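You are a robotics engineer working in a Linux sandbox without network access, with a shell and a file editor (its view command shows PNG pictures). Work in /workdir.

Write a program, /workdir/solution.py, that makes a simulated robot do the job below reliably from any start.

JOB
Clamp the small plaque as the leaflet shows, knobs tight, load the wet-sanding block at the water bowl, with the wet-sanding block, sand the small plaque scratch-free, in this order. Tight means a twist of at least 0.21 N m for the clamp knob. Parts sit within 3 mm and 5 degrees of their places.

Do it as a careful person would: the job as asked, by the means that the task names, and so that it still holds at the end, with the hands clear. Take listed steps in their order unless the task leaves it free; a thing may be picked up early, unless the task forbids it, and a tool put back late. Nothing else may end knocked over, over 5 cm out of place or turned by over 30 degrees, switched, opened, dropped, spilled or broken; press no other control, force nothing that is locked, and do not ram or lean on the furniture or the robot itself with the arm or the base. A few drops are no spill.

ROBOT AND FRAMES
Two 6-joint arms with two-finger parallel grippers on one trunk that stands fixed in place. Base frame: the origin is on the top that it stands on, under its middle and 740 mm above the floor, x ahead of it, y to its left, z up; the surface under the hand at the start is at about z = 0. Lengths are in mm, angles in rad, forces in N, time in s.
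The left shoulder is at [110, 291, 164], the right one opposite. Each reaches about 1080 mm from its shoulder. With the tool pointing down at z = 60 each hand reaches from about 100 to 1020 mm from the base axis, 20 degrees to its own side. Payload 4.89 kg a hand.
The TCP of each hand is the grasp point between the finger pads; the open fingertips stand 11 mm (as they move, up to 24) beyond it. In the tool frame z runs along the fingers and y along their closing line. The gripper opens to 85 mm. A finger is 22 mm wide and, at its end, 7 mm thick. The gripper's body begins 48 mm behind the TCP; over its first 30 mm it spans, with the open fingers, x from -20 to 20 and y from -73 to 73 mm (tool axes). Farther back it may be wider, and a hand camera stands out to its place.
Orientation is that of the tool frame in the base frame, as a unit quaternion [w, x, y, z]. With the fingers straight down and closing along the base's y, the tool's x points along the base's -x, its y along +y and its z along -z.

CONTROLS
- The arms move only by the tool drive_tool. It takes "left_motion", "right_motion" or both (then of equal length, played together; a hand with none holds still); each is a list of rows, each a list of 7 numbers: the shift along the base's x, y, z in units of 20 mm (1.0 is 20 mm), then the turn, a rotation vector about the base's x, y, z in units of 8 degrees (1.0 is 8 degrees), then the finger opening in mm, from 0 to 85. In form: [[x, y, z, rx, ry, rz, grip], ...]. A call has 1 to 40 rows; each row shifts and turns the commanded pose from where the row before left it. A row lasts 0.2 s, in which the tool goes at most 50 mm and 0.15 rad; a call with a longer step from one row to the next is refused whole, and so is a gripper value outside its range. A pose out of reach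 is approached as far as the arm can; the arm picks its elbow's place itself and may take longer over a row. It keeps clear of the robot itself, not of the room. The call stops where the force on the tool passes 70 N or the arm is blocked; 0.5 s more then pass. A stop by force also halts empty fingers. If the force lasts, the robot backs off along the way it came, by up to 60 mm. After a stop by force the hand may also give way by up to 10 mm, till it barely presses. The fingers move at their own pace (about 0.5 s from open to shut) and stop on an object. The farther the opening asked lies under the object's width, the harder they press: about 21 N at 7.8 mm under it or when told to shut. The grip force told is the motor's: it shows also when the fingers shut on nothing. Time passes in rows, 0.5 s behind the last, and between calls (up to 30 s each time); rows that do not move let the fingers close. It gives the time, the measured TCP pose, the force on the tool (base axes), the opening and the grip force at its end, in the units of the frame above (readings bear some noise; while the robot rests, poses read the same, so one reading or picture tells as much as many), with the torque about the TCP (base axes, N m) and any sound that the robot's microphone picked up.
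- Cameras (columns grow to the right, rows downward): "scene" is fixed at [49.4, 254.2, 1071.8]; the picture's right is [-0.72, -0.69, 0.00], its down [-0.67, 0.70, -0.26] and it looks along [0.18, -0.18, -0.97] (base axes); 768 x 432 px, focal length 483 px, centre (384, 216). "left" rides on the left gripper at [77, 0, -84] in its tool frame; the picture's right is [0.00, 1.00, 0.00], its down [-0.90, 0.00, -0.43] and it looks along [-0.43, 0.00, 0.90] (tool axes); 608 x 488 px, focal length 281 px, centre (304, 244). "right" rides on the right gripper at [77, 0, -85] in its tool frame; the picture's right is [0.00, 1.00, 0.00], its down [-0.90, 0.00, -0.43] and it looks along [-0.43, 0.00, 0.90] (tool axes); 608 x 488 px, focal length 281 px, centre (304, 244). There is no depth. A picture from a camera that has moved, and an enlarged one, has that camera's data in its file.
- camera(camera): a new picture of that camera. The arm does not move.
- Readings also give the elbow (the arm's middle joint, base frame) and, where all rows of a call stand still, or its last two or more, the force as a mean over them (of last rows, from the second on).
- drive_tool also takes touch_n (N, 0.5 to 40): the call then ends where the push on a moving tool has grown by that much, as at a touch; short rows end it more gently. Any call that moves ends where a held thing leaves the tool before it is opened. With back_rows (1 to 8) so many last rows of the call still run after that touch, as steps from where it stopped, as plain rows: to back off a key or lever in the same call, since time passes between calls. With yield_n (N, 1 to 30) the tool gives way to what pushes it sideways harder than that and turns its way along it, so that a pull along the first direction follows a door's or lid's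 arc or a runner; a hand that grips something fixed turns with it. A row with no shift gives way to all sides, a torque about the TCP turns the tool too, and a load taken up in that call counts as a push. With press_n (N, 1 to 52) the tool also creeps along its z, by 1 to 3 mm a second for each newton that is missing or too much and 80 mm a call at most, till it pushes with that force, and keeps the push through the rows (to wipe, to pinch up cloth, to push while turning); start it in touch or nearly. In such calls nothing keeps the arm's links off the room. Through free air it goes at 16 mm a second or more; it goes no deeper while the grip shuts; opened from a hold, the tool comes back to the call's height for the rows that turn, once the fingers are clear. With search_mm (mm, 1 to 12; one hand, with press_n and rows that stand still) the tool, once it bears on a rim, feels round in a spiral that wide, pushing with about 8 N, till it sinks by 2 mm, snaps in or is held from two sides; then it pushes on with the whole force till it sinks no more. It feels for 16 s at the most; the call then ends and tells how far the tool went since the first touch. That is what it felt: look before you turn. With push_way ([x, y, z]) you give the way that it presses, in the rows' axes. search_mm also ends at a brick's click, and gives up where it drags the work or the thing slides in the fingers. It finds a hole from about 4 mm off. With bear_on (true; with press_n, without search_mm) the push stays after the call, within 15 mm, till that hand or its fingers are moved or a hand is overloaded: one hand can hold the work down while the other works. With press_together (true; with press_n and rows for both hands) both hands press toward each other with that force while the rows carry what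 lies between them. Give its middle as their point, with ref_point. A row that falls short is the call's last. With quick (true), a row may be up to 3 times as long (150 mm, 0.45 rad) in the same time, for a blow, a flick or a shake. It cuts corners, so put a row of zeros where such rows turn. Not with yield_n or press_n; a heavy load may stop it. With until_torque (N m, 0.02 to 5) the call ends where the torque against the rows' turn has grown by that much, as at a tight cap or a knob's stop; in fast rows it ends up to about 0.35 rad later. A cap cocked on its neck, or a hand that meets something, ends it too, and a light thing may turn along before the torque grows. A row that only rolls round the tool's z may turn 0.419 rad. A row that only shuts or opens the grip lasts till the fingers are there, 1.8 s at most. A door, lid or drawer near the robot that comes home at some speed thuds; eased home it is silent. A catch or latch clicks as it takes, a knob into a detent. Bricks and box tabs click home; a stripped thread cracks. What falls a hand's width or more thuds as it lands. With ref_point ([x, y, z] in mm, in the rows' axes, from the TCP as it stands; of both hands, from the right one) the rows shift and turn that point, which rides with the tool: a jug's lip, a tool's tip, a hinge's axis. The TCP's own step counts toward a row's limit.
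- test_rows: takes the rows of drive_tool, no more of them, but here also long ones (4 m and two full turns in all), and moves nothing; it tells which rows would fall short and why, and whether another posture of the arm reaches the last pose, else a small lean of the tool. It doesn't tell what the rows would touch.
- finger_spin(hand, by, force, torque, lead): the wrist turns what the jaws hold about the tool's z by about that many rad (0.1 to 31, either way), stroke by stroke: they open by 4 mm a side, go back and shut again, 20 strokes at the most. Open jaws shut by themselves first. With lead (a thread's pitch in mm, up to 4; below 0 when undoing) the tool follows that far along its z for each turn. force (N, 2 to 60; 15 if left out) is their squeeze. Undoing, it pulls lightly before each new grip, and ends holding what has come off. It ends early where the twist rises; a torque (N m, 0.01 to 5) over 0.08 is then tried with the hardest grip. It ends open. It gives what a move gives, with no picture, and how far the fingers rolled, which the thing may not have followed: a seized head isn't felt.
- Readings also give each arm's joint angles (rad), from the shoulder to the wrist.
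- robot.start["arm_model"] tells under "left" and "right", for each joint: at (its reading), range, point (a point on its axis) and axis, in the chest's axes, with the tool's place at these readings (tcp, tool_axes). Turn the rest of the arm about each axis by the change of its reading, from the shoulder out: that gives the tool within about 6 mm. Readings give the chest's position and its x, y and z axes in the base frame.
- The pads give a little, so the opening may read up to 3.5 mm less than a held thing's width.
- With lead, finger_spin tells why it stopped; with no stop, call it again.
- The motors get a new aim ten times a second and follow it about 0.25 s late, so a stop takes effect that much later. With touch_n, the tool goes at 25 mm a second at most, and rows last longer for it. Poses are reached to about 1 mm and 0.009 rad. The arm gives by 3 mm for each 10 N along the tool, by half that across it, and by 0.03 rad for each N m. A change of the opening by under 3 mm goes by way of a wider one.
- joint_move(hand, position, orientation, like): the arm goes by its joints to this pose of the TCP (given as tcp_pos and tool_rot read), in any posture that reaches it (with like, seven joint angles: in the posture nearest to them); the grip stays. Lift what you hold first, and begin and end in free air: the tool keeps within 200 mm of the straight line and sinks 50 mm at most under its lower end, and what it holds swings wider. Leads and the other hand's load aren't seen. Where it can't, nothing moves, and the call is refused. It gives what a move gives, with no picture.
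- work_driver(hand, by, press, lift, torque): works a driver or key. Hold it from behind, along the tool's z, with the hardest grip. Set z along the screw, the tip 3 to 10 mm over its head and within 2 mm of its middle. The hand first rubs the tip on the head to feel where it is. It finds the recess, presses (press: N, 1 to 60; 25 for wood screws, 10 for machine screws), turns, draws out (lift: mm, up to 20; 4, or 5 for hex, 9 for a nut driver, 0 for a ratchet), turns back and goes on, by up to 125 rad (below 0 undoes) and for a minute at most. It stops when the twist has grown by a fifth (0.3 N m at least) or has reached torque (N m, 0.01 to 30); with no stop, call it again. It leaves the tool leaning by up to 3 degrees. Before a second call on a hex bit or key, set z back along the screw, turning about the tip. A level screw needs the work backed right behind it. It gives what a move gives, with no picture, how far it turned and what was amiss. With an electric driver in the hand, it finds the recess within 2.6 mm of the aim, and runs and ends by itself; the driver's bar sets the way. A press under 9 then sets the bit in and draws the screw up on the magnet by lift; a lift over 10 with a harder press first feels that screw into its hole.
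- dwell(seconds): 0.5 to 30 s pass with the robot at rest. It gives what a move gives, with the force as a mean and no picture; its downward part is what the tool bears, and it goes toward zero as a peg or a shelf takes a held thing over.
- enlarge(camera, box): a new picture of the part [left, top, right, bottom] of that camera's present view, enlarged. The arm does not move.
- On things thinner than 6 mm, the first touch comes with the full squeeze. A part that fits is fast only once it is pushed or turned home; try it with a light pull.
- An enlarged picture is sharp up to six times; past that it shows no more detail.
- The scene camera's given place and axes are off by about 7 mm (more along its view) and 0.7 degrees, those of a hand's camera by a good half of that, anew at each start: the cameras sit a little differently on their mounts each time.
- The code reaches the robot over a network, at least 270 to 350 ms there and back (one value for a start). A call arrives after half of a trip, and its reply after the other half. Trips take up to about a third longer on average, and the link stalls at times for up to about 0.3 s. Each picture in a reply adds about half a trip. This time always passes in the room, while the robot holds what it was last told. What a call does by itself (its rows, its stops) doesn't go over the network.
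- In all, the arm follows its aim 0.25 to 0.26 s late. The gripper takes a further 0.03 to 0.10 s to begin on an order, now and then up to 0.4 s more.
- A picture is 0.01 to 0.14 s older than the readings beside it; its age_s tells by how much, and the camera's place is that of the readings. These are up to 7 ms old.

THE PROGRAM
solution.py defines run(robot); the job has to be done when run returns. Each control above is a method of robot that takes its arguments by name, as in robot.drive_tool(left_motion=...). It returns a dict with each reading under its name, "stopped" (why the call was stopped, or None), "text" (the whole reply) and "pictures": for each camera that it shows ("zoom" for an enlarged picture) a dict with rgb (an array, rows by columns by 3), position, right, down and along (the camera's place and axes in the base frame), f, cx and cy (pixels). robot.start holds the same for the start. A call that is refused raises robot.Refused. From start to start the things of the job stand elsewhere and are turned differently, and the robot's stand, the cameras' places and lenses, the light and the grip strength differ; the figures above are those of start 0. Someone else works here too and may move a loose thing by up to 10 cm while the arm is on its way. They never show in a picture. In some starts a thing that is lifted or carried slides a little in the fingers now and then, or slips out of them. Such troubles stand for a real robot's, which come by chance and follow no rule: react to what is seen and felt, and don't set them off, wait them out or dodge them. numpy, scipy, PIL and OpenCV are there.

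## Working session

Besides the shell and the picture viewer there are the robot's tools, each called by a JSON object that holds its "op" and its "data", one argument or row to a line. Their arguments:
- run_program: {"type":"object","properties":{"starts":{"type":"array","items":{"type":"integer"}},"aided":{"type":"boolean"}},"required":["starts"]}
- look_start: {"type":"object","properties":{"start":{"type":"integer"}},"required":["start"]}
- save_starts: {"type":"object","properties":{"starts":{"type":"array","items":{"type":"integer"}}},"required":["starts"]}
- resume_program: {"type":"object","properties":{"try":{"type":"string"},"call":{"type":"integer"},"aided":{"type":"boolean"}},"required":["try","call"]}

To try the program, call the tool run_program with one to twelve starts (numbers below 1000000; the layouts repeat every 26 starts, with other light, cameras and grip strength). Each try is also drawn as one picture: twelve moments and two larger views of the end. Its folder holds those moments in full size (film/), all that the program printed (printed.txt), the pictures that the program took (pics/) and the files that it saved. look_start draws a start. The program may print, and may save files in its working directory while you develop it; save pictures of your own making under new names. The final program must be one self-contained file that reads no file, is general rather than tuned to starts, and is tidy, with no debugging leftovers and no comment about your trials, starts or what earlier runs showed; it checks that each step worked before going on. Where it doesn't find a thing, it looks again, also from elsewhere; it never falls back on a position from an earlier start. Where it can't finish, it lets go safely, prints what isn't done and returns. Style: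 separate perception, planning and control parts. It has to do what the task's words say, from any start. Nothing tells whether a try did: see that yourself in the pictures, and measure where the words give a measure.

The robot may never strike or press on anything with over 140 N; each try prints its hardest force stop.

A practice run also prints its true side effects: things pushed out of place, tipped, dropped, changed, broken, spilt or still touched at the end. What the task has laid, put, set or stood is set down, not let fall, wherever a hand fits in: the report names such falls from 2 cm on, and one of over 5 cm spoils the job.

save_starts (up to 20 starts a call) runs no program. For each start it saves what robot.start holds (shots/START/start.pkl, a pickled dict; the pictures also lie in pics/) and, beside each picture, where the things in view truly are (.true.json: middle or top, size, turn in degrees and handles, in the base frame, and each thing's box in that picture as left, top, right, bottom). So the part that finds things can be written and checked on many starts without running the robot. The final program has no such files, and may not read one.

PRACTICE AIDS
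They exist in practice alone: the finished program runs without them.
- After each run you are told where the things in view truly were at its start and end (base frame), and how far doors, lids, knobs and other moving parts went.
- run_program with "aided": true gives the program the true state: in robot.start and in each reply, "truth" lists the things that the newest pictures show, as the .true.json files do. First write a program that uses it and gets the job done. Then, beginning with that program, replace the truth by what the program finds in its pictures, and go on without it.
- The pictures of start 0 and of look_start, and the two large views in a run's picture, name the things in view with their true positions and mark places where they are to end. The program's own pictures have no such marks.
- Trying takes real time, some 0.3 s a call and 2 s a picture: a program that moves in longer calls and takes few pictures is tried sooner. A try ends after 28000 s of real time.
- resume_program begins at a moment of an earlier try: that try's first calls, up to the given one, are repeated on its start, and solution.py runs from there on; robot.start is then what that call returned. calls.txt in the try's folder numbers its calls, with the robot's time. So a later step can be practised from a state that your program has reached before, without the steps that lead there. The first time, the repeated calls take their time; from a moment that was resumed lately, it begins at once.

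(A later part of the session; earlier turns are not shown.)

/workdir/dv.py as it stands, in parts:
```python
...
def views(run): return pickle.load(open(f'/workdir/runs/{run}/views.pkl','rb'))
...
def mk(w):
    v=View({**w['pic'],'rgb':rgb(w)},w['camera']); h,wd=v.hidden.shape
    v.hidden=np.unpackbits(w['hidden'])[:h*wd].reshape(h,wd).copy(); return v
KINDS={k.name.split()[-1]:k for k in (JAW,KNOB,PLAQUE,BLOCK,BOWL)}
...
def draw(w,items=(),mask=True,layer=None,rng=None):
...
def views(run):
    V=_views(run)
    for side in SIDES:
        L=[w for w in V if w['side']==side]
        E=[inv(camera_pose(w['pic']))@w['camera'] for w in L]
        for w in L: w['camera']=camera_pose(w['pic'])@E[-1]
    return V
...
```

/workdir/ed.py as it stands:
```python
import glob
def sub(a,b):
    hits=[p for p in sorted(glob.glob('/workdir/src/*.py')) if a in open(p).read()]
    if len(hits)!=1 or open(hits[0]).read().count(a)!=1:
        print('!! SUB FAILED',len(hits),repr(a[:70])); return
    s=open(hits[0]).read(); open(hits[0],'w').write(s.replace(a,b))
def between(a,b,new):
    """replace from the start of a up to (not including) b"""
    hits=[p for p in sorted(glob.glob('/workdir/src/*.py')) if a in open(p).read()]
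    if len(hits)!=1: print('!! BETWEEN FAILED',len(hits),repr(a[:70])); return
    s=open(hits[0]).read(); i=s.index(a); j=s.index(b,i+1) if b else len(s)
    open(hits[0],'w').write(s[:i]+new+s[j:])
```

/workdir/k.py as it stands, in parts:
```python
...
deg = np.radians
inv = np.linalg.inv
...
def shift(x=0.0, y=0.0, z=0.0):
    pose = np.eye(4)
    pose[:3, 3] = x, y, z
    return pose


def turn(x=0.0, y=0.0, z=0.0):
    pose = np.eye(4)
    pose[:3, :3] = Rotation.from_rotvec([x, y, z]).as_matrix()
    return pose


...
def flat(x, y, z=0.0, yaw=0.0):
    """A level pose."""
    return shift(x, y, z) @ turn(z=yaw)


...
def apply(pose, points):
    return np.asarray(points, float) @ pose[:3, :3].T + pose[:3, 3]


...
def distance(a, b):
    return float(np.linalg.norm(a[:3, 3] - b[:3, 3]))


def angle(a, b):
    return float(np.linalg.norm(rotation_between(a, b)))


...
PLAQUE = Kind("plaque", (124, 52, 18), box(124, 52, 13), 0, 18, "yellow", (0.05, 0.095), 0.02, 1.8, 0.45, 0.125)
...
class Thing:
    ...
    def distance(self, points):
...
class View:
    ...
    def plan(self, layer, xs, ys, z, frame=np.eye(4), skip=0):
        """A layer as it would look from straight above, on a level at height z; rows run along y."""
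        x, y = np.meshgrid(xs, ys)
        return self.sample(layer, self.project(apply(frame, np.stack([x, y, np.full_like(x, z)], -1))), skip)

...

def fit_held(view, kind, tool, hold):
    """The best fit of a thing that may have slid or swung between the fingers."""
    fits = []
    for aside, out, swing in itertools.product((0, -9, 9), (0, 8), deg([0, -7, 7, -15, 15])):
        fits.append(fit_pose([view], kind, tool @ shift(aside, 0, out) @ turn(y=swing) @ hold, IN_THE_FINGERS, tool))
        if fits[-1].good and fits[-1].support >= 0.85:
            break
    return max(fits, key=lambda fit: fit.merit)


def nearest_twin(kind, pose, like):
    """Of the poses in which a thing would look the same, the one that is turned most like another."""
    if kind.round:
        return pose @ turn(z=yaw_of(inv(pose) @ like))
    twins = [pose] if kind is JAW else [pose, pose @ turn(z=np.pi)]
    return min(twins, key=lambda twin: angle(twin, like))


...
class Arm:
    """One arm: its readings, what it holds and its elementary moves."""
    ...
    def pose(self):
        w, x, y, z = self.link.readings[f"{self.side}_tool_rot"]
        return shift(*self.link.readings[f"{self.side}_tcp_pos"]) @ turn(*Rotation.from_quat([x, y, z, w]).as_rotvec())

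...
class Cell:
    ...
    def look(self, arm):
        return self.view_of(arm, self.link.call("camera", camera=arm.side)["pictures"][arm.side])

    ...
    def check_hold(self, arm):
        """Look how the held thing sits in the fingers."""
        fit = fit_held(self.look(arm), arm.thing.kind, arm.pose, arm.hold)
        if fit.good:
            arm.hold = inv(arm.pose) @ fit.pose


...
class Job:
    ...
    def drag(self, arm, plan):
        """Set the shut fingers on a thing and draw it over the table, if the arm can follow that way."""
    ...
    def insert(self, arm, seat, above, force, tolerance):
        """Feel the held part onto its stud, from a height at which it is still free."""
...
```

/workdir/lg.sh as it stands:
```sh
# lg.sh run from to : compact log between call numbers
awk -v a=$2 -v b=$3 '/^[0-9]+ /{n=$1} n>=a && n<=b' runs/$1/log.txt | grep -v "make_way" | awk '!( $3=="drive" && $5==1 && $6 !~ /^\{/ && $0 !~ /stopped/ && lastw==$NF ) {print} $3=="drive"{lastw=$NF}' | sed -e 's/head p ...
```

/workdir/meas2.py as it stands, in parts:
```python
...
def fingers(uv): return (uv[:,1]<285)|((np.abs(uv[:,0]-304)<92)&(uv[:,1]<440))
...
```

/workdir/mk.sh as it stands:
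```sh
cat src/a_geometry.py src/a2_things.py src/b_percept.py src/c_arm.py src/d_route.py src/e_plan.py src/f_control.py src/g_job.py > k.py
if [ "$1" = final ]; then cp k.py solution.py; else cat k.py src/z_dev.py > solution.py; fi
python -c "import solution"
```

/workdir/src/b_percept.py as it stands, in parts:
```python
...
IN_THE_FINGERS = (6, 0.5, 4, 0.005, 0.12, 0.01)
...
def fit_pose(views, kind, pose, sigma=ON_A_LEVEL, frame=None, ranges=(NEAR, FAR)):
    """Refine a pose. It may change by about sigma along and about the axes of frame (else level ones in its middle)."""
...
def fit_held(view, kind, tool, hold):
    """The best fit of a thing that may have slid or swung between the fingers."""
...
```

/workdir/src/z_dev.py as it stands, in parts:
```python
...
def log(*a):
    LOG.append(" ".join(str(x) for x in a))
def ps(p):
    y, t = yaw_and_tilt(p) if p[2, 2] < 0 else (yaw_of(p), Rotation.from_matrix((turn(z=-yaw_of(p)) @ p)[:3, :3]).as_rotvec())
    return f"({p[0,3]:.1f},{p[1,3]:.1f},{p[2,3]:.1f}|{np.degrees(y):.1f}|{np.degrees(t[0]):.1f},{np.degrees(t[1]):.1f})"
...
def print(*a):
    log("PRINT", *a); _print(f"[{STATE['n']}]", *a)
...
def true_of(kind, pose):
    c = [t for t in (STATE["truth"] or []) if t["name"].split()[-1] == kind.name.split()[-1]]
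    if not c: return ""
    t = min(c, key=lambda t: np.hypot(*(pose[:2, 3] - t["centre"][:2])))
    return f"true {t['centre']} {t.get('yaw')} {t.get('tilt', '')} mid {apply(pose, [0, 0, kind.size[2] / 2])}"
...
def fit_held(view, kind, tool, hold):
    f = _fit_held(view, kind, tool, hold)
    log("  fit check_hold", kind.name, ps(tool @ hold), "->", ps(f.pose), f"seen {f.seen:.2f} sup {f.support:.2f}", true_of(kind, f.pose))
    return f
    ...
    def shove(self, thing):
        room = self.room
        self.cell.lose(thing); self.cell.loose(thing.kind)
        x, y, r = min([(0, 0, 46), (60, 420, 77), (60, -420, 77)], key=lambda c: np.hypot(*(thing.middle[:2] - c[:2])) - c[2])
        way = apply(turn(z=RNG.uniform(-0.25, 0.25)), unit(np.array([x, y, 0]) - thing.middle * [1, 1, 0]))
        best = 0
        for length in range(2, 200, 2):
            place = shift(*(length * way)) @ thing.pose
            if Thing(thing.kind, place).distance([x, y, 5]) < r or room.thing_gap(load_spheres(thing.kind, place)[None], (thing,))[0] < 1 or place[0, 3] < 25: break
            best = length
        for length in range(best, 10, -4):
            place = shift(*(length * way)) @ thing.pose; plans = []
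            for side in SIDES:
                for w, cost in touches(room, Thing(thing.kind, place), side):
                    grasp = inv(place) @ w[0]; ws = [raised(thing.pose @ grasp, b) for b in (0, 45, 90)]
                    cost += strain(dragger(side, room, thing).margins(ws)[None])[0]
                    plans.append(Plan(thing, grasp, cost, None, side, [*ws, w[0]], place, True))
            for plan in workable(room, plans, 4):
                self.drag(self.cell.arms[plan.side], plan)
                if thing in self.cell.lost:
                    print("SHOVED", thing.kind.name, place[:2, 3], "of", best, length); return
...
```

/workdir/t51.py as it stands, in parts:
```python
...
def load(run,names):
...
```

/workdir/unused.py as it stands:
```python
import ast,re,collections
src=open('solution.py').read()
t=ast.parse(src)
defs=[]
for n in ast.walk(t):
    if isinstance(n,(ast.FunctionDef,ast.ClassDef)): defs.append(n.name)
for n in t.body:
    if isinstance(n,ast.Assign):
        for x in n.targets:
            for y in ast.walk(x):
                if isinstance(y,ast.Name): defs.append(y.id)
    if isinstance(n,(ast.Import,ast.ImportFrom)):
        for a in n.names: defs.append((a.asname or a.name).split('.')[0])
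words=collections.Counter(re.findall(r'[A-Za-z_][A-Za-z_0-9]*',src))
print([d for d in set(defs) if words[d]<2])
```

{"op": "run_program", "data": {
  "starts": [800009,800035,800061,300019,200023,400013],
  "aided": true
}}

```text
start 800009: the program ran to its end; ended at 1233 s after 518 calls; force stops 0; side effects: none; picture: runs/045_start800009/film.png
truly, at the start (base frame, mm): small plaque middle [36.0, 285.0, 9.0], turned -178.0 degrees; jig jaw middle [71.0, -121.0, 6.0], turned -152.0 degrees; jig jaw middle [60.0, 116.0, 6.0], turned -150.0 degrees; clamp knob middle [340.0, -111.0, 10.0], turned 65.0 degrees; clamp knob middle [289.0, -173.0, 10.0], turned -41.0 degrees; wet-sanding block middle [302.0, 199.0, 21.0], turned 20.0 degrees; water bowl middle [312.0, 461.0, 22.0], turned 54.0 degrees; sanding leaflet middle [507.0, 33.0, 133.0], turned -89.0 degrees
truly, at the end (base frame, mm): small plaque middle [195.0, 104.0, 25.0], turned 90.0 degrees; jig jaw middle [196.0, 202.0, 22.0], turned 90.0 degrees; jig jaw middle [194.0, 8.0, 22.0], turned -90.0 degrees; clamp knob middle [195.0, 229.0, 38.0], turned 45.0 degrees; clamp knob middle [195.0, -19.0, 38.0], turned -69.0 degrees; wet-sanding block middle [300.0, 198.0, 21.0], turned 19.0 degrees; water bowl middle [312.0, 461.0, 22.0], turned 54.0 degrees; sanding leaflet middle [507.0, 33.0, 133.0], turned -89.0 degrees; orange t-shirt middle [253.0, -317.0, 31.0]
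[95] SHOVED jig jaw [48.1 86.5] of 32 32

start 800035: the program ran to its end; ended at 1286 s after 504 calls; force stops 0; side effects: none; picture: runs/045_start800035/film.png
truly, at the start (base frame, mm): small plaque middle [36.0, 285.0, 9.0], turned -178.0 degrees; jig jaw middle [71.0, -121.0, 6.0], turned -152.0 degrees; jig jaw middle [60.0, 116.0, 6.0], turned -150.0 degrees; clamp knob middle [340.0, -111.0, 10.0], turned 65.0 degrees; clamp knob middle [289.0, -173.0, 10.0], turned -41.0 degrees; wet-sanding block middle [302.0, 199.0, 21.0], turned 20.0 degrees; water bowl middle [312.0, 461.0, 22.0], turned 54.0 degrees; sanding leaflet middle [507.0, 33.0, 133.0], turned -89.0 degrees
truly, at the end (base frame, mm): small plaque middle [195.0, 105.0, 25.0], turned 91.0 degrees; jig jaw middle [194.0, 202.0, 22.0], turned 90.0 degrees; jig jaw middle [195.0, 8.0, 22.0], turned -90.0 degrees; clamp knob middle [195.0, 229.0, 38.0], turned 44.0 degrees; clamp knob middle [195.0, -19.0, 38.0], turned -78.0 degrees; wet-sanding block middle [302.0, 199.0, 21.0], turned 20.0 degrees; water bowl middle [312.0, 461.0, 22.0], turned 54.0 degrees; sanding leaflet middle [507.0, 33.0, 133.0], turned -89.0 degrees; orange t-shirt middle [253.0, -317.0, 31.0]
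[95] SHOVED jig jaw [51.4 85.3] of 32 32
[208] Setback (tighten the first knob): the clamp knob is no longer where it was.
[407] Setback (wet the block and sand the plaque): the water bowl is no longer where it was.

start 800061: the program ran to its end; ended at 1238 s after 483 calls; force stops 0; side effects: none; picture: runs/045_start800061/film.png
truly, at the start (base frame, mm): small plaque middle [36.0, 285.0, 9.0], turned -178.0 degrees; jig jaw middle [71.0, -121.0, 6.0], turned -152.0 degrees; jig jaw middle [60.0, 116.0, 6.0], turned -150.0 degrees; clamp knob middle [340.0, -111.0, 10.0], turned 65.0 degrees; clamp knob middle [289.0, -173.0, 10.0], turned -41.0 degrees; wet-sanding block middle [302.0, 199.0, 21.0], turned 20.0 degrees; water bowl middle [312.0, 461.0, 22.0], turned 54.0 degrees; sanding leaflet middle [507.0, 33.0, 133.0], turned -89.0 degrees
truly, at the end (base frame, mm): small plaque middle [196.0, 105.0, 25.0], turned 90.0 degrees; jig jaw middle [195.0, 202.0, 22.0], turned 90.0 degrees; jig jaw middle [194.0, 8.0, 22.0], turned -90.0 degrees; clamp knob middle [195.0, 229.0, 38.0], turned -25.0 degrees; clamp knob middle [195.0, -19.0, 38.0], turned -57.0 degrees; wet-sanding block middle [303.0, 199.0, 21.0], turned 20.0 degrees; water bowl middle [312.0, 461.0, 22.0], turned 54.0 degrees; sanding leaflet middle [507.0, 33.0, 133.0], turned -89.0 degrees; orange t-shirt middle [253.0, -317.0, 31.0]
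[95] SHOVED jig jaw [40.3 90.9] of 32 32

start 300019: the program ran to its end; ended at 927 s after 336 calls; force stops 0; side effects: none; picture: runs/045_start300019/film.png
truly, at the start (base frame, mm): small plaque middle [244.0, 320.0, 9.0], turned -148.0 degrees; jig jaw middle [108.0, -68.0, 6.0], turned -177.0 degrees; jig jaw middle [426.0, 20.0, 6.0], turned 101.0 degrees; clamp knob middle [331.0, -96.0, 10.0], turned -3.0 degrees; clamp knob middle [358.0, -178.0, 10.0], turned 108.0 degrees; wet-sanding block middle [399.0, 340.0, 21.0], turned 76.0 degrees; water bowl middle [251.0, 467.0, 22.0], turned -85.0 degrees; sanding leaflet middle [603.0, 78.0, 133.0], turned -96.0 degrees
truly, at the end (base frame, mm): small plaque middle [294.0, 104.0, 25.0], turned -90.0 degrees; jig jaw middle [295.0, 8.0, 22.0], turned -90.0 degrees; jig jaw middle [295.0, 202.0, 22.0], turned 90.0 degrees; clamp knob middle [295.0, 229.0, 38.0], turned -16.0 degrees; clamp knob middle [295.0, -19.0, 38.0], turned 109.0 degrees; wet-sanding block middle [398.0, 339.0, 21.0], turned 76.0 degrees; water bowl middle [251.0, 467.0, 22.0], turned -85.0 degrees; sanding leaflet middle [603.0, 78.0, 133.0], turned -96.0 degrees; orange t-shirt middle [353.0, -317.0, 31.0]
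[109] Setback (fit the second jaw): the jig jaw is no longer where it was.
[233] Setback (lay the plaque between the jaws): the plaque slipped out of the fingers.

start 200023: the program ran to its end; ended at 1087 s after 423 calls; force stops 0; side effects: none; picture: runs/045_start200023/film.png
truly, at the start (base frame, mm): small plaque middle [244.0, 320.0, 9.0], turned -148.0 degrees; jig jaw middle [108.0, -68.0, 6.0], turned -177.0 degrees; jig jaw middle [426.0, 20.0, 6.0], turned 101.0 degrees; clamp knob middle [331.0, -96.0, 10.0], turned -3.0 degrees; clamp knob middle [358.0, -178.0, 10.0], turned 108.0 degrees; wet-sanding block middle [399.0, 340.0, 21.0], turned 76.0 degrees; water bowl middle [251.0, 467.0, 22.0], turned -85.0 degrees; sanding leaflet middle [603.0, 78.0, 133.0], turned -96.0 degrees
truly, at the end (base frame, mm): small plaque middle [295.0, 105.0, 25.0], turned -90.0 degrees; jig jaw middle [296.0, 8.0, 22.0], turned -90.0 degrees; jig jaw middle [295.0, 202.0, 22.0], turned 90.0 degrees; clamp knob middle [295.0, 229.0, 38.0], turned -14.0 degrees; clamp knob middle [295.0, -19.0, 38.0], turned 89.0 degrees; wet-sanding block middle [399.0, 340.0, 21.0], turned 77.0 degrees; water bowl middle [251.0, 467.0, 22.0], turned -85.0 degrees; sanding leaflet middle [603.0, 78.0, 133.0], turned -96.0 degrees; orange t-shirt middle [353.0, -317.0, 31.0]
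[89] Setback (fit the first jaw): the jig jaw slipped out of the fingers.
[152] Setback (fit the first jaw): the jig jaw slipped out of the fingers.
[185] Setback (fit the first jaw): the jig jaw slipped out of the fingers.

start 400013: the program ran to its end; ended at 1016 s after 362 calls; force stops 0; side effects: none; picture: runs/045_start400013/film.png
truly, at the start (base frame, mm): small plaque middle [370.0, 310.0, 9.0], turned 1.0 degrees; jig jaw middle [129.0, -10.0, 6.0], turned 173.0 degrees; jig jaw middle [214.0, -217.0, 6.0], turned 89.0 degrees; clamp knob middle [410.0, 22.0, 10.0], turned 139.0 degrees; clamp knob middle [416.0, -74.0, 10.0], turned -124.0 degrees; wet-sanding block middle [429.0, 133.0, 21.0], turned -161.0 degrees; water bowl middle [352.0, 446.0, 22.0], turned 80.0 degrees; sanding leaflet middle [598.0, 193.0, 133.0], turned -86.0 degrees; orange t-shirt middle [353.0, -317.0, 31.0]
truly, at the end (base frame, mm): small plaque middle [295.0, 105.0, 25.0], turned 90.0 degrees; jig jaw middle [295.0, 202.0, 22.0], turned 91.0 degrees; jig jaw middle [294.0, 8.0, 22.0], turned -90.0 degrees; clamp knob middle [295.0, 229.0, 38.0], turned 163.0 degrees; clamp knob middle [295.0, -19.0, 38.0], turned 167.0 degrees; wet-sanding block middle [428.0, 133.0, 21.0], turned -161.0 degrees; water bowl middle [352.0, 446.0, 22.0], turned 80.0 degrees; sanding leaflet middle [598.0, 193.0, 133.0], turned -86.0 degrees; orange t-shirt middle [353.0, -317.0, 31.0]
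[87] Setback (fit the first jaw): the jig jaw slipped out of the fingers.
[142] Setback (fit the second jaw): the jig jaw is no longer where it was.
[201] Setback (tighten the first knob): the clamp knob slipped out of the fingers.
```

```bash
cd /workdir && python - <<'E'
import sys; sys.path.insert(0,'/workdir')
from ed import *
sub('''                self.drag(self.cell.arms[plan.side], plan)
''','''                old = Arm.can_follow
                Arm.can_follow = lambda a, path: old(a, path[:-6] if sys._getframe(1).f_code.co_name == "drag" else path)
                try: self.drag(self.cell.arms[plan.side], plan)
                finally: Arm.can_follow = old
''')
E
sh mk.sh; echo ok
```

```text
ok
```

{"op": "run_program", "data": {
  "starts": [800009,800087,800113],
  "aided": true
}}

```text
start 800009: the program ran to its end; ended at 1267 s after 569 calls; force stops 0; side effects: none; picture: runs/046_start800009/film.png
truly, at the start (base frame, mm): small plaque middle [36.0, 285.0, 9.0], turned -178.0 degrees; jig jaw middle [71.0, -121.0, 6.0], turned -152.0 degrees; jig jaw middle [60.0, 116.0, 6.0], turned -150.0 degrees; clamp knob middle [340.0, -111.0, 10.0], turned 65.0 degrees; clamp knob middle [289.0, -173.0, 10.0], turned -41.0 degrees; wet-sanding block middle [302.0, 199.0, 21.0], turned 20.0 degrees; water bowl middle [312.0, 461.0, 22.0], turned 54.0 degrees; sanding leaflet middle [507.0, 33.0, 133.0], turned -89.0 degrees
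truly, at the end (base frame, mm): small plaque middle [196.0, 104.0, 25.0], turned -91.0 degrees; jig jaw middle [195.0, 202.0, 22.0], turned 90.0 degrees; jig jaw middle [194.0, 8.0, 22.0], turned -90.0 degrees; clamp knob middle [195.0, 229.0, 38.0], turned 44.0 degrees; clamp knob middle [195.0, -19.0, 38.0], turned -76.0 degrees; wet-sanding block middle [301.0, 199.0, 21.0], turned 19.0 degrees; water bowl middle [312.0, 461.0, 22.0], turned 54.0 degrees; sanding leaflet middle [507.0, 33.0, 133.0], turned -89.0 degrees; orange t-shirt middle [253.0, -317.0, 31.0]
[96] SHOVED jig jaw [47.8 86.4] of 32 32
[416] SHOVED plaque [ 34.2 314.8] of 30 30

start 800087: the program ran to its end; ended at 2067 s after 931 calls; force stops 0; side effects: none; picture: runs/046_start800087/film.png
truly, at the start (base frame, mm): jig jaw middle [71.0, -121.0, 6.0], turned -152.0 degrees; jig jaw middle [60.0, 116.0, 6.0], turned -150.0 degrees; clamp knob middle [340.0, -111.0, 10.0], turned 65.0 degrees; clamp knob middle [289.0, -173.0, 10.0], turned -41.0 degrees; wet-sanding block middle [302.0, 199.0, 21.0], turned 20.0 degrees; water bowl middle [312.0, 461.0, 22.0], turned 54.0 degrees; sanding leaflet middle [507.0, 33.0, 133.0], turned -89.0 degrees
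truly, at the end (base frame, mm): small plaque middle [195.0, 106.0, 25.0], turned 90.0 degrees; jig jaw middle [196.0, 202.0, 22.0], turned 90.0 degrees; jig jaw middle [195.0, 8.0, 22.0], turned -90.0 degrees; clamp knob middle [195.0, 229.0, 38.0], turned 24.0 degrees; clamp knob middle [195.0, -19.0, 38.0], turned -116.0 degrees; wet-sanding block middle [302.0, 198.0, 21.0], turned 19.0 degrees; water bowl middle [312.0, 461.0, 22.0], turned 54.0 degrees; sanding leaflet middle [507.0, 33.0, 133.0], turned -89.0 degrees; orange t-shirt middle [253.0, -317.0, 31.0]
[93] SHOVED jig jaw [50.6 85.4] of 32 32
[183] Setback (fit the first jaw): the jig jaw slipped out of the fingers.
[248] Setback (fit the second jaw): the jig jaw slipped out of the fingers.
[351] Setback (fit the second jaw): the jig jaw slipped out of the fingers.
[529] Setback (lay the plaque between the jaws): something is in the way of the plaque.
[591] Setback (wet the block and sand the plaque): the sanding block slipped out of the fingers.
[640] Setback (wet the block and sand the plaque): the sanding block slipped out of the fingers.
[712] Setback (wet the block and sand the plaque): the sanding block is no longer where it was.
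[865] Setback (wet the block and sand the plaque): the sanding block slipped out of the fingers.

start 800113: the program ran to its end; ended at 1239 s after 507 calls; force stops 0; side effects: none; picture: runs/046_start800113/film.png
truly, at the start (base frame, mm): jig jaw middle [71.0, -121.0, 6.0], turned -152.0 degrees; jig jaw middle [60.0, 116.0, 6.0], turned -150.0 degrees; clamp knob middle [340.0, -111.0, 10.0], turned 65.0 degrees; clamp knob middle [289.0, -173.0, 10.0], turned -41.0 degrees; wet-sanding block middle [302.0, 199.0, 21.0], turned 20.0 degrees; water bowl middle [312.0, 461.0, 22.0], turned 54.0 degrees; sanding leaflet middle [507.0, 33.0, 133.0], turned -89.0 degrees
truly, at the end (base frame, mm): small plaque middle [195.0, 106.0, 25.0], turned 89.0 degrees; jig jaw middle [195.0, 8.0, 22.0], turned -90.0 degrees; jig jaw middle [195.0, 201.0, 22.0], turned 90.0 degrees; clamp knob middle [195.0, 229.0, 38.0], turned 48.0 degrees; clamp knob middle [195.0, -19.0, 38.0], turned -65.0 degrees; wet-sanding block middle [301.0, 198.0, 21.0], turned 19.0 degrees; water bowl middle [312.0, 461.0, 22.0], turned 54.0 degrees; sanding leaflet middle [507.0, 33.0, 133.0], turned -89.0 degrees; orange t-shirt middle [253.0, -317.0, 31.0]
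[97] SHOVED jig jaw [ 25.4 -71. ] of 68 68
```

```bash
cd /workdir && sh lg.sh 046_start800087 495 545 200
```

```text
497 t1131 l 4  (240.9,464.8,678.8|59.3|0.1,-0.2) f [0.7, -0.3, -0.2] w 85.1 
498 test right right hand would fall short: row 12, 13, 14, 15 (row 12: the arm would meet the robot's body; short by 30.0 mm and 0.035 rad; another posture of the arm reaches the last pose)
500 t1136 r 17  (0.6,288.5,128.4|60.3|-0.0,-30.0) f [-0.4, -0.8, -0.5] w 0.0 
501 test right right hand would fall short: row 11 (row 11: the arm would meet the robot's body; short by 9.0 mm and 0.0 rad; no clear posture reaches the last pose from here)
>> drag right plaque cost 21.5 grasp (-35.9,5.6,38.7|-122.8|0.0,30.0)
503 t1139 l 5  (193.3,491.4,561.2|90.3|0.1,-0.1) f [0.4, 0.0, -0.2] w 85.1 
505 t1142 l 4  (195.6,492.0,677.1|90.3|0.2,-0.4) f [0.2, 0.0, -0.7] w 85.1 
507 t1150 r 33  (1.3,289.7,129.4|-120.0|-0.0,30.3) f [0.3, 0.2, 0.0] w 0.0 
508 test right right hand would fall short: row 11 (row 11: the arm would meet the robot's body; short by 6.0 mm and 0.0 rad; no clear posture reaches the last pose from here)
>> take right plaque cost 7.7 RELAY grasp (-51.6,0.0,25.4|0.0|0.0,-34.0)
509 t1168 r 1  (1.5,289.6,129.5|-119.6|0.0,30.3) f [0.0, 0.3, -0.6] w 70.3 
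511 t1177 r 40  (-15.0,281.9,118.7|8.7|-0.1,-32.8) f [-0.1, -0.3, 0.6] w 70.3 
513 camera right
  fit confirm plaque (36.7,284.9,0.0|2.8|0.0,0.0) -> (36.5,284.1,0.0|2.1|0.0,0.0) seen 1.00 sup 1.00 true [36.0, 285.0, 9.0] -178.0 0
515 t1181 r 4  (-15.9,283.4,69.6|2.0|-0.0,-33.7) f [0.3, 0.4, 0.5] w 70.3 
517 t1186 r 18 {'touch_n': 6} (-14.8,281.9,24.0|2.4|-0.1,-34.5) f [0.7, 0.4, 0.3] w 70.3 
518 camera right
  fit confirm plaque (36.5,284.1,0.0|2.1|0.0,0.0) -> (36.5,284.4,0.0|2.5|0.0,0.0) seen 1.00 sup 1.00 true [36.0, 285.0, 9.0] -178.0 0
520 t1189 r 1  (-14.8,282.8,25.7|2.3|0.0,-34.0) f [-0.3, 0.6, 0.0] w 52.1 
521 t1192 r 7  (-15.2,281.9,98.1|2.3|0.1,-33.7) f [0.4, 0.3, -1.7] w 52.1 
>> put_down right 
>> bring right 
523 t1196 r 13  (160.7,-88.8,97.8|-89.8|0.3,-34.1) f [-0.6, 0.5, -1.5] w 52.1 
524 camera right
  fit check_hold plaque (161.0,-140.2,72.2|-89.8|0.3,-0.1) -> (160.3,-129.6,48.6|-90.7|0.3,31.7) seen 0.81 sup 0.84 true [161.0, -140.0, 81.0] 90.0 0
525 t1199 r 6  (160.5,-78.9,75.8|-88.8|-0.8,-66.0) f [0.3, -0.1, -0.7] w 52.1 
528 t1202 r 27 {'touch_n': 3} (160.0,-79.1,71.7|-88.6|-0.5,-65.6) f [-0.1, 0.7, -2.4] w 52.1 STOP3 touch
529 t1204 r 26 {'touch_n': 3} (160.3,-79.7,69.0|-88.5|-0.5,-65.6) f [-0.1, 0.3, -1.4] w 52.1 STOP3 touch
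PRINT Setback (lay the plaque between the jaws): something is in the way of the plaque.
530 t1205 r 2  (161.1,-79.9,93.1|-88.6|-0.6,-65.6) f [-0.4, 0.0, -1.2] w 52.1 
>> put_down right 
>> bring right 
>> put_down right 
>> bring right 
>> put_down right 
>> bring right 
>> put_down right 
>> bring right 
>> put_down right 
>> bring right 
>> put_down right 
>> bring right 
>> put_down right 
>> bring right 
531 t1210 r 40 {'touch_n': 3} (160.7,-78.4,72.7|-88.7|-0.4,-65.4) f [0.8, -0.1, -1.1] w 52.1 STOP10 touch
532 t1211 r 1  (159.6,-78.7,72.5|-88.7|-0.4,-65.4) f [0.0, -0.1, -0.2] w 70.5 
533 t1212 r 4  (159.4,-78.5,117.6|-88.7|-0.4,-65.4) f [1.0, -0.1, 0.4] w 70.5 
>> search 
535 t1218 r 21  (163.0,-140.1,260.2|0.1|0.1,-0.0) f [-0.4, -0.5, 0.2] w 70.5 
536 t1219 r 1  (163.1,-140.1,260.1|0.1|0.1,-0.0) f [-0.1, -0.3, 1.3] w 85.1 
537 camera right
  fit locate plaque [ 159.8 -136.7    9. ] [0.0] -> (157.5,-135.9,0.0|80.0|0.0,0.0) up [0. 0. 1.] seen 1.00 sup 0.98 true [158.0, -137.0, 9.0] 80.0 0
539 t1222 r 5  (94.7,-136.7,120.0|0.0|-0.5,-0.1) f [1.0, 0.5, -0.3] w 85.1 
540 camera right
542 t1227 r 17  (189.5,-192.9,119.4|120.1|0.1,-0.2) f [-0.1, -0.4, -0.1] w 85.1 
543 camera right
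545 t1236 r 33  (194.2,-80.4,120.9|-120.3|0.1,-0.1) f [0.4, 0.4, -0.2] w 85.1 
```

```bash
cd /workdir && cat > t60.py <<'E'
from dv import *
V={w['n']:w for w in views('046_start800087')}
w=V[524]; v=mk(w)
tool,hold=w['tool'],w['hold']
out=[draw(w,[(PLAQUE,tool@hold)]),draw(w,layer='yellow',rng=(0,.25))]
for aside, o, swing in itertools.product((0, -9, 9), (0, 8), deg([0, -7, 7, -15, 15])):
    f=fit_pose([v], PLAQUE, tool @ shift(aside, 0, o) @ turn(y=swing) @ hold, IN_THE_FINGERS, tool)
    d=inv(tool)@f.pose@inv(hold)
    print(aside,o,round(np.degrees(swing)),'->',d[:3,3],np.degrees(Rotation.from_matrix(d[:3,:3]).as_rotvec()),round(f.seen,2),round(f.support,2))
f=fit_held(v,PLAQUE,tool,hold)
out.append(draw(w,[(PLAQUE,f.pose)]))
cv2.imwrite('v/a.png',np.hstack(out))
E
python t60.py; sed -n 118,175p src/b_percept.py
```

```text
0 0 0 -> [ 3.97  1.   -8.73] [-0.45  0.99 -0.71] 0.46 0.61
0 0 -7 -> [ 3.45  0.13 -6.72] [-0.14 -4.51 -0.62] 0.46 0.5
0 0 7 -> [ 4.35  1.08 -9.52] [-0.42  1.25 -0.58] 0.47 0.6
0 0 -15 -> [ 5.43 -0.02 -8.65] [ -0.02 -11.19  -0.11] 0.27 0.63
0 0 15 -> [-5.94 -0.14 10.65] [ 0.01 19.48  0.22] 0.56 0.46
0 8 0 -> [ 3.73  1.13 -8.27] [-0.5   1.34 -0.78] 0.47 0.55
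0 8 -7 -> [ 3.05  0.52 -6.53] [-0.28 -1.8  -0.52] 0.47 0.49
0 8 7 -> [-4.04 -0.23  6.7 ] [ 0.02  3.75 -0.05] 0.51 0.33
0 8 -15 -> [ 4.06  0.02 -5.51] [ -0.03 -12.03  -0.17] 0.3 0.67
0 8 15 -> [-7.87 -0.16 12.49] [ 0.04 15.7  -0.03] 0.5 0.36
-9 0 0 -> [ 4.24  1.15 -9.32] [-0.4   1.59 -0.84] 0.46 0.61
-9 0 -7 -> [-8.48 -0.2   0.84] [  0.05 -10.82   0.11] 0.37 0.27
-9 0 7 -> [ 4.44  1.13 -9.7 ] [-0.39  1.23 -0.71] 0.47 0.62
-9 0 -15 -> [-12.83  -0.02  -1.06] [  0.   -15.4   -0.01] 0.23 0.09
-9 0 15 -> [-8.67 -0.23  6.22] [ 0.37 31.82  1.04] 0.81 0.84
-9 8 0 -> [ 3.67  1.09 -8.04] [-0.57  1.1  -1.02] 0.47 0.57
-9 8 -7 -> [ 2.78  0.23 -5.21] [-0.22 -4.82 -0.85] 0.49 0.53
-9 8 7 -> [ 3.81  1.12 -8.34] [-0.5   1.17 -0.92] 0.47 0.6
-9 8 -15 -> [ 3.82 -0.09 -4.89] [ -0.   -12.25  -0.07] 0.31 0.68
-9 8 15 -> [-4.95 -0.19  8.31] [ 0.02  5.56 -0.06] 0.5 0.34
9 0 0 -> [  4.84   1.15 -10.47] [-0.45  1.3  -0.51] 0.47 0.62
9 0 -7 -> [ 3.97  0.08 -8.09] [-0.24 -3.8  -0.67] 0.47 0.53
9 0 7 -> [ 0.14  0.02 -1.78] [ 0.02 10.15 -0.08] 0.52 0.43
9 0 -15 -> [ 4.09 -0.21 -5.78] [  0.06 -11.46  -0.  ] 0.33 0.61
9 0 15 -> [-5.63  0.09 -0.5 ] [ 0.27 31.95  0.97] 0.74 0.82
9 8 0 -> [ 3.32  0.26 -6.64] [-0.22 -3.72 -0.77] 0.47 0.51
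9 8 -7 -> [ 3.96  1.08 -8.71] [-0.54  1.24 -0.75] 0.47 0.57
9 8 7 -> [-2.83  0.14 -1.01] [-0.05 23.08  0.02] 0.52 0.37
9 8 -15 -> [ 3.58  0.12 -6.66] [-0.15 -5.69 -0.44] 0.47 0.43
9 8 15 -> [ 2.66  0.86 -6.92] [-0.33 23.06  0.12] 0.53 0.38
    def merit(self):
        return self.support * np.sqrt(self.seen)


def find_edges(view, kind, local, reach):
    """Search across a kind's silhouette, posed at local in the camera's frame, for the edge in the picture."""
    eye = inv(local)[:3, 3]
    points, ways, normals = kind.silhouette(eye)
    pixels = view.pixels(apply(local, points))
    along = unit(view.pixels(apply(local, points + 0.1 * ways)) - pixels)
    across = np.stack([along[:, 1], -along[:, 0]], 1)
    outward = view.pixels(apply(local, points + 0.1 * normals)) - pixels
    across *= np.sign((across * outward).sum(1, keepdims=True))
    scale = view.focal / max(local[2, 3], 40.0)
    span = np.ceil(max(reach * scale, 2.0)) + 1
    steps = np.arange(-span, span + 0.1, 0.5)
    profile = view.sample(kind.layer, pixels[:, None] + across[:, None] * steps[:, None])
    visible = np.isfinite(profile[:, np.abs(steps) <= 2]).all(1)
    if kind.foot is not None and unit(eye)[2] < 0.5:
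        foot = cv2.convexHull(view.pixels(apply(local, kind.foot)).astype(np.float32))
        visible &= [cv2.pointPolygonTest(foot, tuple(pixel), False) < 0 for pixel in pixels]
    drop, steps = np.nan_to_num(profile[:, :-4] - profile[:, 4:]), steps[2:-2]
    best = (drop * (1 - 0.3 * np.abs(steps) / span)).argmax(1)
    strength = drop[np.arange(len(best)), best]
    weight = np.clip(drop - 0.6 * strength[:, None], 0, None) * (np.abs(steps - steps[best, None]) <= 2)
    offset = (weight * steps).sum(1) / np.maximum(weight.sum(1), 1e-9)
    found = visible & (strength > kind.contrast)
    pixels = sharpen(view, pixels + across * offset[:, None], across)
    return Edges(points[found], pixels[found], across[found], visible.sum(), len(points), max(1.0, kind.slack * scale))


def sharpen(view, pixels, across):
    """Move edge points to where the colours of both sides are mixed half and half."""
    steps = np.arange(-3, 3.1, 0.5)
    colours = view.sample("colour", pixels[:, None] + across[:, None] * steps[:, None])
    step = colours[:, :1] - colours[:, -1:]
    share = ((colours - colours[:, -1:]) * step).sum(-1) / ((step ** 2).sum(-1) + 1e-4)
    offset = np.nan_to_num(0.5 * (np.clip(share, 0, 1) - 0.5).sum(1))
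    return pixels + across * np.clip(offset, -1.5, 1.5)[:, None]


@dataclass
class Edges:
    """Points of a silhouette with the pixels at which the picture shows an edge for them."""
    points: np.ndarray
    pixels: np.ndarray
    across: np.ndarray
    visible: int
    total: int
    tolerance: float

    def misses(self, view, local):
        return ((view.pixels(apply(local, self.points)) - self.pixels) * self.across).sum(1)


def align(views, kind, seen_as, sigma, reaches):
    """Adjust parameters, each with a prior of zero and sigma, till the outline lies on the pictures' edges.
```

View /workdir/v/a.png

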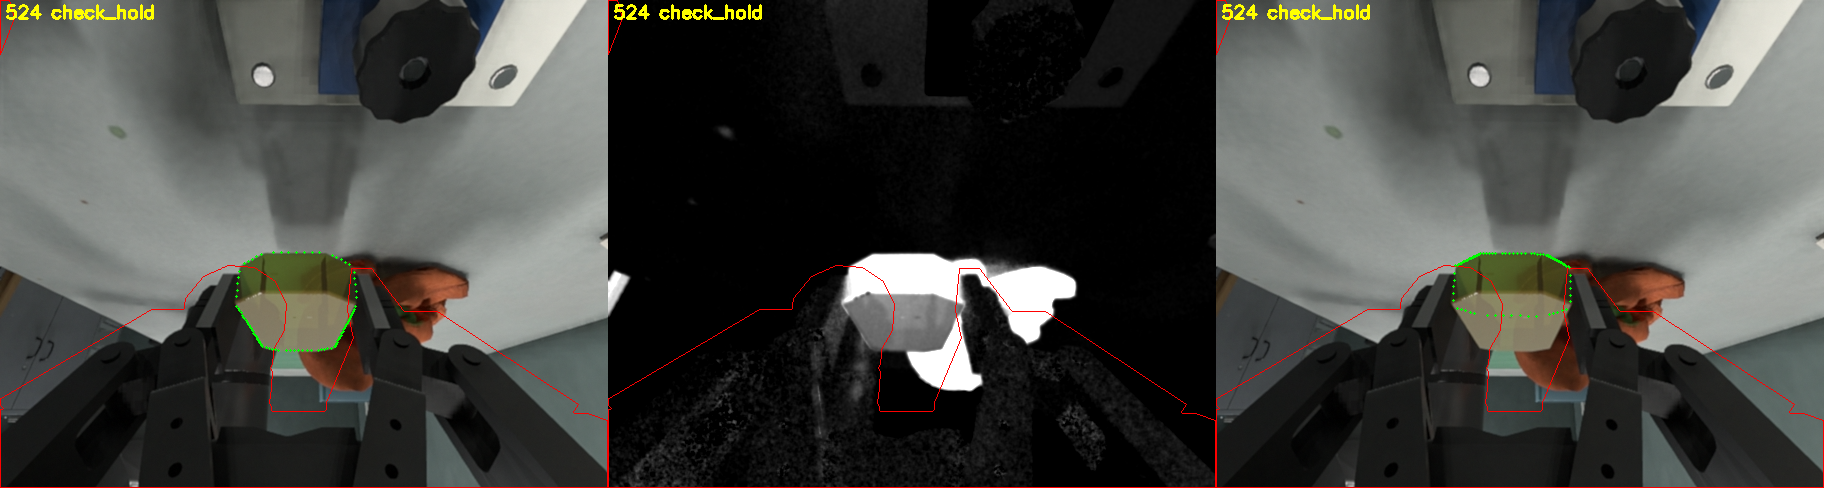

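```bash
cd /workdir && cat > t61.py <<'E'
import re,glob,numpy as np
from k import *
def P(s):
    a=[float(x) for x in re.split(r'[,|]',s)]
    return a
rows=[]
for f in sorted(glob.glob('runs/0[2-4]*/log.txt')):
    n=0
    for l in open(f):
        if l[0].isdigit(): n=l.split()[0]
        m=re.match(r'\s+fit check_hold (.*?) \((.*?)\) -> \((.*?)\) seen (\S+) sup (\S+) ?(.*)',l)
        if m:
            a,b=P(m[2]),P(m[3])
            A,B=[flat(*p[:3],deg(p[3]))@turn(deg(p[4]),deg(p[5])) for p in (a,b)]
            rows.append((f[5:-8],n,m[1],np.degrees(angle(A,B)),distance(A,B),float(m[4]),float(m[5]),m[6][:70]))
print(len(rows))
for r in rows:
    if (r[3]>9 and r[3]<100 or r[4]>12) : print(r[0],r[1],r[2],f'{r[3]:.0f}deg {r[4]:.0f}mm seen {r[5]} sup {r[6]}',r[7])
for k in ('plaque','jig jaw','clamp knob','sanding block'):
    s=np.array([r[6] for r in rows if r[2]==k]); print(k,len(s),np.percentile(s,[1,5,25,50]))
E
python t61.py
```

```text
1082
024_start46 119 jig jaw 12deg 6mm seen 0.8 sup 1.0 true [296.0, 301.0, 73.0] 90.0 10 mid [295.3 301.   72.3]
026_start100009 339 clamp knob 9deg 4mm seen 0.36 sup 1.0 true [440.0, 240.0, 88.0] 129.0 179 mid [440.5 236.9  81.4]
027_start100015 474 sanding block 1deg 16mm seen 0.66 sup 1.0 true [417.0, 117.0, 77.0] 25.0 0 mid [417.3 117.1  76.7]
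027_start300025 123 jig jaw 11deg 7mm seen 0.58 sup 1.0 true [295.0, 311.0, 73.0] -89.0 12 mid [295.5 311.7  71.5]
027_start400021 123 jig jaw 16deg 10mm seen 0.73 sup 1.0 true [295.0, 309.0, 69.0] -89.0 18 mid [295.5 310.1  67.6]
027_start500003 1200 clamp knob 13deg 6mm seen 0.55 sup 1.0 true [299.0, -198.0, 84.0] -10.0 133 mid [ 299.5 -204.    79.5]
027_start500003 1417 clamp knob 16deg 9mm seen 0.62 sup 0.88 true [299.0, -197.0, 86.0] -34.0 139 mid [ 305.5 -202.1   80.7]
027_start500003 1661 clamp knob 16deg 4mm seen 0.62 sup 1.0 true [300.0, -198.0, 89.0] -19.0 134 mid [ 300.5 -201.    85.9]
028_start200010 648 sanding block 1deg 23mm seen 0.68 sup 1.0 true [352.0, 431.0, 69.0] -79.0 0 mid [351.8 431.2  69.7]
029_start100020 247 clamp knob 20deg 15mm seen 0.57 sup 0.92 true [439.0, 396.0, 88.0] 1.0 90 mid [438.8 406.6  80.8]
029_start52 112 jig jaw 35deg 19mm seen 0.69 sup 1.0 true [291.0, 206.0, 60.0] 87.0 35 mid [290.4 206.2  59.7]
035_start41 269 plaque 32deg 31mm seen 0.9 sup 0.46 true [162.0, -139.0, 78.0] 90.0 3 mid [ 162.4 -131.1   51.4]
035_start41 591 sanding block 1deg 13mm seen 0.63 sup 1.0 true [312.0, 460.0, 81.0] 80.0 1 mid [312.3 459.4  80.6]
035_start42 211 plaque 10deg 7mm seen 0.43 sup 0.95 true [294.0, 103.0, 81.0] -90.0 0 mid [293.9 103.7  87.4]
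035_start53 121 jig jaw 19deg 14mm seen 0.26 sup 0.41 true [293.0, 271.0, 53.0] -86.0 133 mid [295.  209.8  91.4]
036_start400013 223 jig jaw 39deg 15mm seen 0.37 sup 0.97 true [147.0, 38.0, 62.0] 180.0 50 mid [150.1  39.   73. ]
037_start100037 541 plaque 14deg 15mm seen 0.39 sup 0.72 true [139.0, -140.0, 84.0] 90.0 1 mid [ 138.  -137.2   98.9]
037_start100037 551 plaque 13deg 16mm seen 0.78 sup 1.0 true [37.0, 289.0, 65.0] -177.0 13 mid [ 39.7 288.5  62.9]
044_start800009 232 jig jaw 22deg 4mm seen 0.62 sup 1.0 true [160.0, -119.0, 76.0] -91.0 22 mid [ 159.2 -118.5   74.4]
044_start800022 345 plaque 27deg 26mm seen 0.64 sup 0.48 true [294.0, 104.0, 75.0] 91.0 43 mid [294.7  83.3  81.5]
044_start800022 355 plaque 32deg 5mm seen 0.61 sup 1.0 true [137.0, 101.0, 78.0] 90.0 32 mid [136.9 101.9  77.8]
045_start800009 242 jig jaw 21deg 4mm seen 0.6 sup 1.0 true [160.0, -118.0, 76.0] -91.0 22 mid [ 160.2 -118.    75. ]
046_start800009 265 jig jaw 25deg 4mm seen 0.58 sup 1.0 true [160.0, -119.0, 75.0] -91.0 25 mid [ 159.7 -118.8   74.9]
046_start800087 524 plaque 32deg 26mm seen 0.81 sup 0.84 true [161.0, -140.0, 81.0] 90.0 0 mid [ 160.2 -134.3   56.3]
046_start800113 405 plaque 14deg 16mm seen 0.5 sup 0.86 true [160.0, -138.0, 83.0] 90.0 0 mid [ 159.9 -144.1   67.1]
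plaque 153 [0.4704 0.596  0.93   1.    ]
jig jaw 272 [0.7971 0.86   0.97   1.    ]
clamp knob 289 [0.86 0.91 0.96 1.  ]
sanding block 368 [1. 1. 1. 1.]
```

```bash
cd /workdir && cp k.py k_old.py && cat > e17.py <<'E'
import sys; sys.path.insert(0,'/workdir')
from ed import *
between('def fit_held(view, kind, tool, hold):\n    """The best fit','def nearest_twin(','''def fit_held(view, kind, tool, hold):
    """The hold of a thing that may have slid or swung in the fingers. The wider the swing, the better it has to fit."""
    fits = []
    for aside, out, swing in itertools.product((0, -9, 9), (0, 8), deg([0, -7, 7, -15, 15])):
        fit = fit_pose([view], kind, tool @ shift(aside, 0, out) @ turn(y=swing) @ hold, IN_THE_FINGERS, tool)
        if fit.good and fit.support >= min(0.7 + angle(fit.pose, tool @ hold), 0.95):
            fits.append(fit)
            if fit.support >= 0.85:
                break
    return inv(tool) @ max(fits, key=lambda fit: fit.merit).pose if fits else hold


''')
sub('''        fit = fit_held(self.look(arm), arm.thing.kind, arm.pose, arm.hold)
        if fit.good:
            arm.hold = inv(arm.pose) @ fit.pose
''','''        arm.hold = fit_held(self.look(arm), arm.thing.kind, arm.pose, arm.hold)
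''')
sub('''    log("  fit check_hold", kind.name, ps(tool @ hold), "->", ps(f.pose), f"seen {f.seen:.2f} sup {f.support:.2f}", true_of(kind, f.pose))''',
'''    log("  fit check_hold", kind.name, ps(tool @ hold), "->", ps(tool @ f), "KEPT" if f is hold else "", true_of(kind, tool @ f))''')
E
python e17.py; sh mk.sh; nproc; cat > t62.py <<'E'
import dv,k,k_old,glob,numpy as np,pickle,multiprocessing as mp,cv2
from dv import *
cv2.setNumThreads(1)
def one(f):
    out=[]
    try: V=pickle.load(open(f,'rb'))
    except Exception: return out
    for w in V:
        if w.get('by')!='check_hold' or not w.get('held') or not w['truth']: continue
        kind=KINDS[w['held'].split()[-1]]; v=mk(w); tool,hold=w['tool'],w['hold']
        c=[np.array(t['centre']) for t in w['truth'] if t['name'].split()[-1]==kind.name.split()[-1]]
        if not c: continue
        mid=lambda h: apply(tool@h,[0,0,kind.size[2]/2])
        c=min(c,key=lambda c:np.linalg.norm(c-mid(hold)))
        o=k_old.fit_held(v,getattr(k_old,{v:n for n,v in vars(k).items() if isinstance(v,k.Kind)}[kind]),tool,hold)
        o=inv(tool)@o.pose if o.good else hold
        n=fit_held(v,kind,tool,hold)
        out.append((f[5:-10],w['n'],kind.name,*[float(np.linalg.norm(mid(h)-c)) for h in (hold,o,n)]))
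    return out
if __name__=='__main__':
    R=[r for rs in mp.Pool(4).map(one,sorted(glob.glob('runs/02[6-9]*/views.pkl')+glob.glob('runs/0[34]*/views.pkl')),1) for r in rs]
    print(len(R))
    for r in R:
        if abs(r[4]-r[5])>0.7: print(r[:3],np.round(r[3:],1))
    a=np.array([r[3:] for r in R]); print((a>3).sum(0),(a>6).sum(0))
E
time python t62.py
```

```text
2
840
('027_start500003', 1417, 'clamp knob') [4.3 9.8 8.2]
('029_start100020', 247, 'clamp knob') [ 1.1 12.8 16.3]
('037_start100037', 541, 'plaque') [ 1.2 15.2  1.2]
('046_start800087', 524, 'plaque') [ 0.2 25.4  0.2]
('046_start800113', 405, 'plaque') [ 2.7 17.   2.7]
[59 28 25] [21 13 10]
real	1m4.779s
user	2m2.751s
sys	0m3.088s
```

```bash
cd /workdir && sh mk.sh final && awk 'length>120' solution.py; python unused.py; python -m pyflakes solution.py 2>&1 | head; grep -n -i -E "truth|pickle|open\(|debug|start ?[0-9]|trial|TODO" solution.py; wc solution.py; cp solution.py final_047.py; rm -rf src_bak4; cp -r src src_bak4
```

```text
['__post_init__']
python3.13: No module named pyflakes
599:        trials = [fit_pose(views, kind, flat(x, y, level, yaw) @ resting, ranges=[VERY_FAR]) for yaw in yaws]
600:        fits += sorted(trials, key=worth)[-4 // len(kind.ups):]
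 1976 11828 93869 solution.py
```

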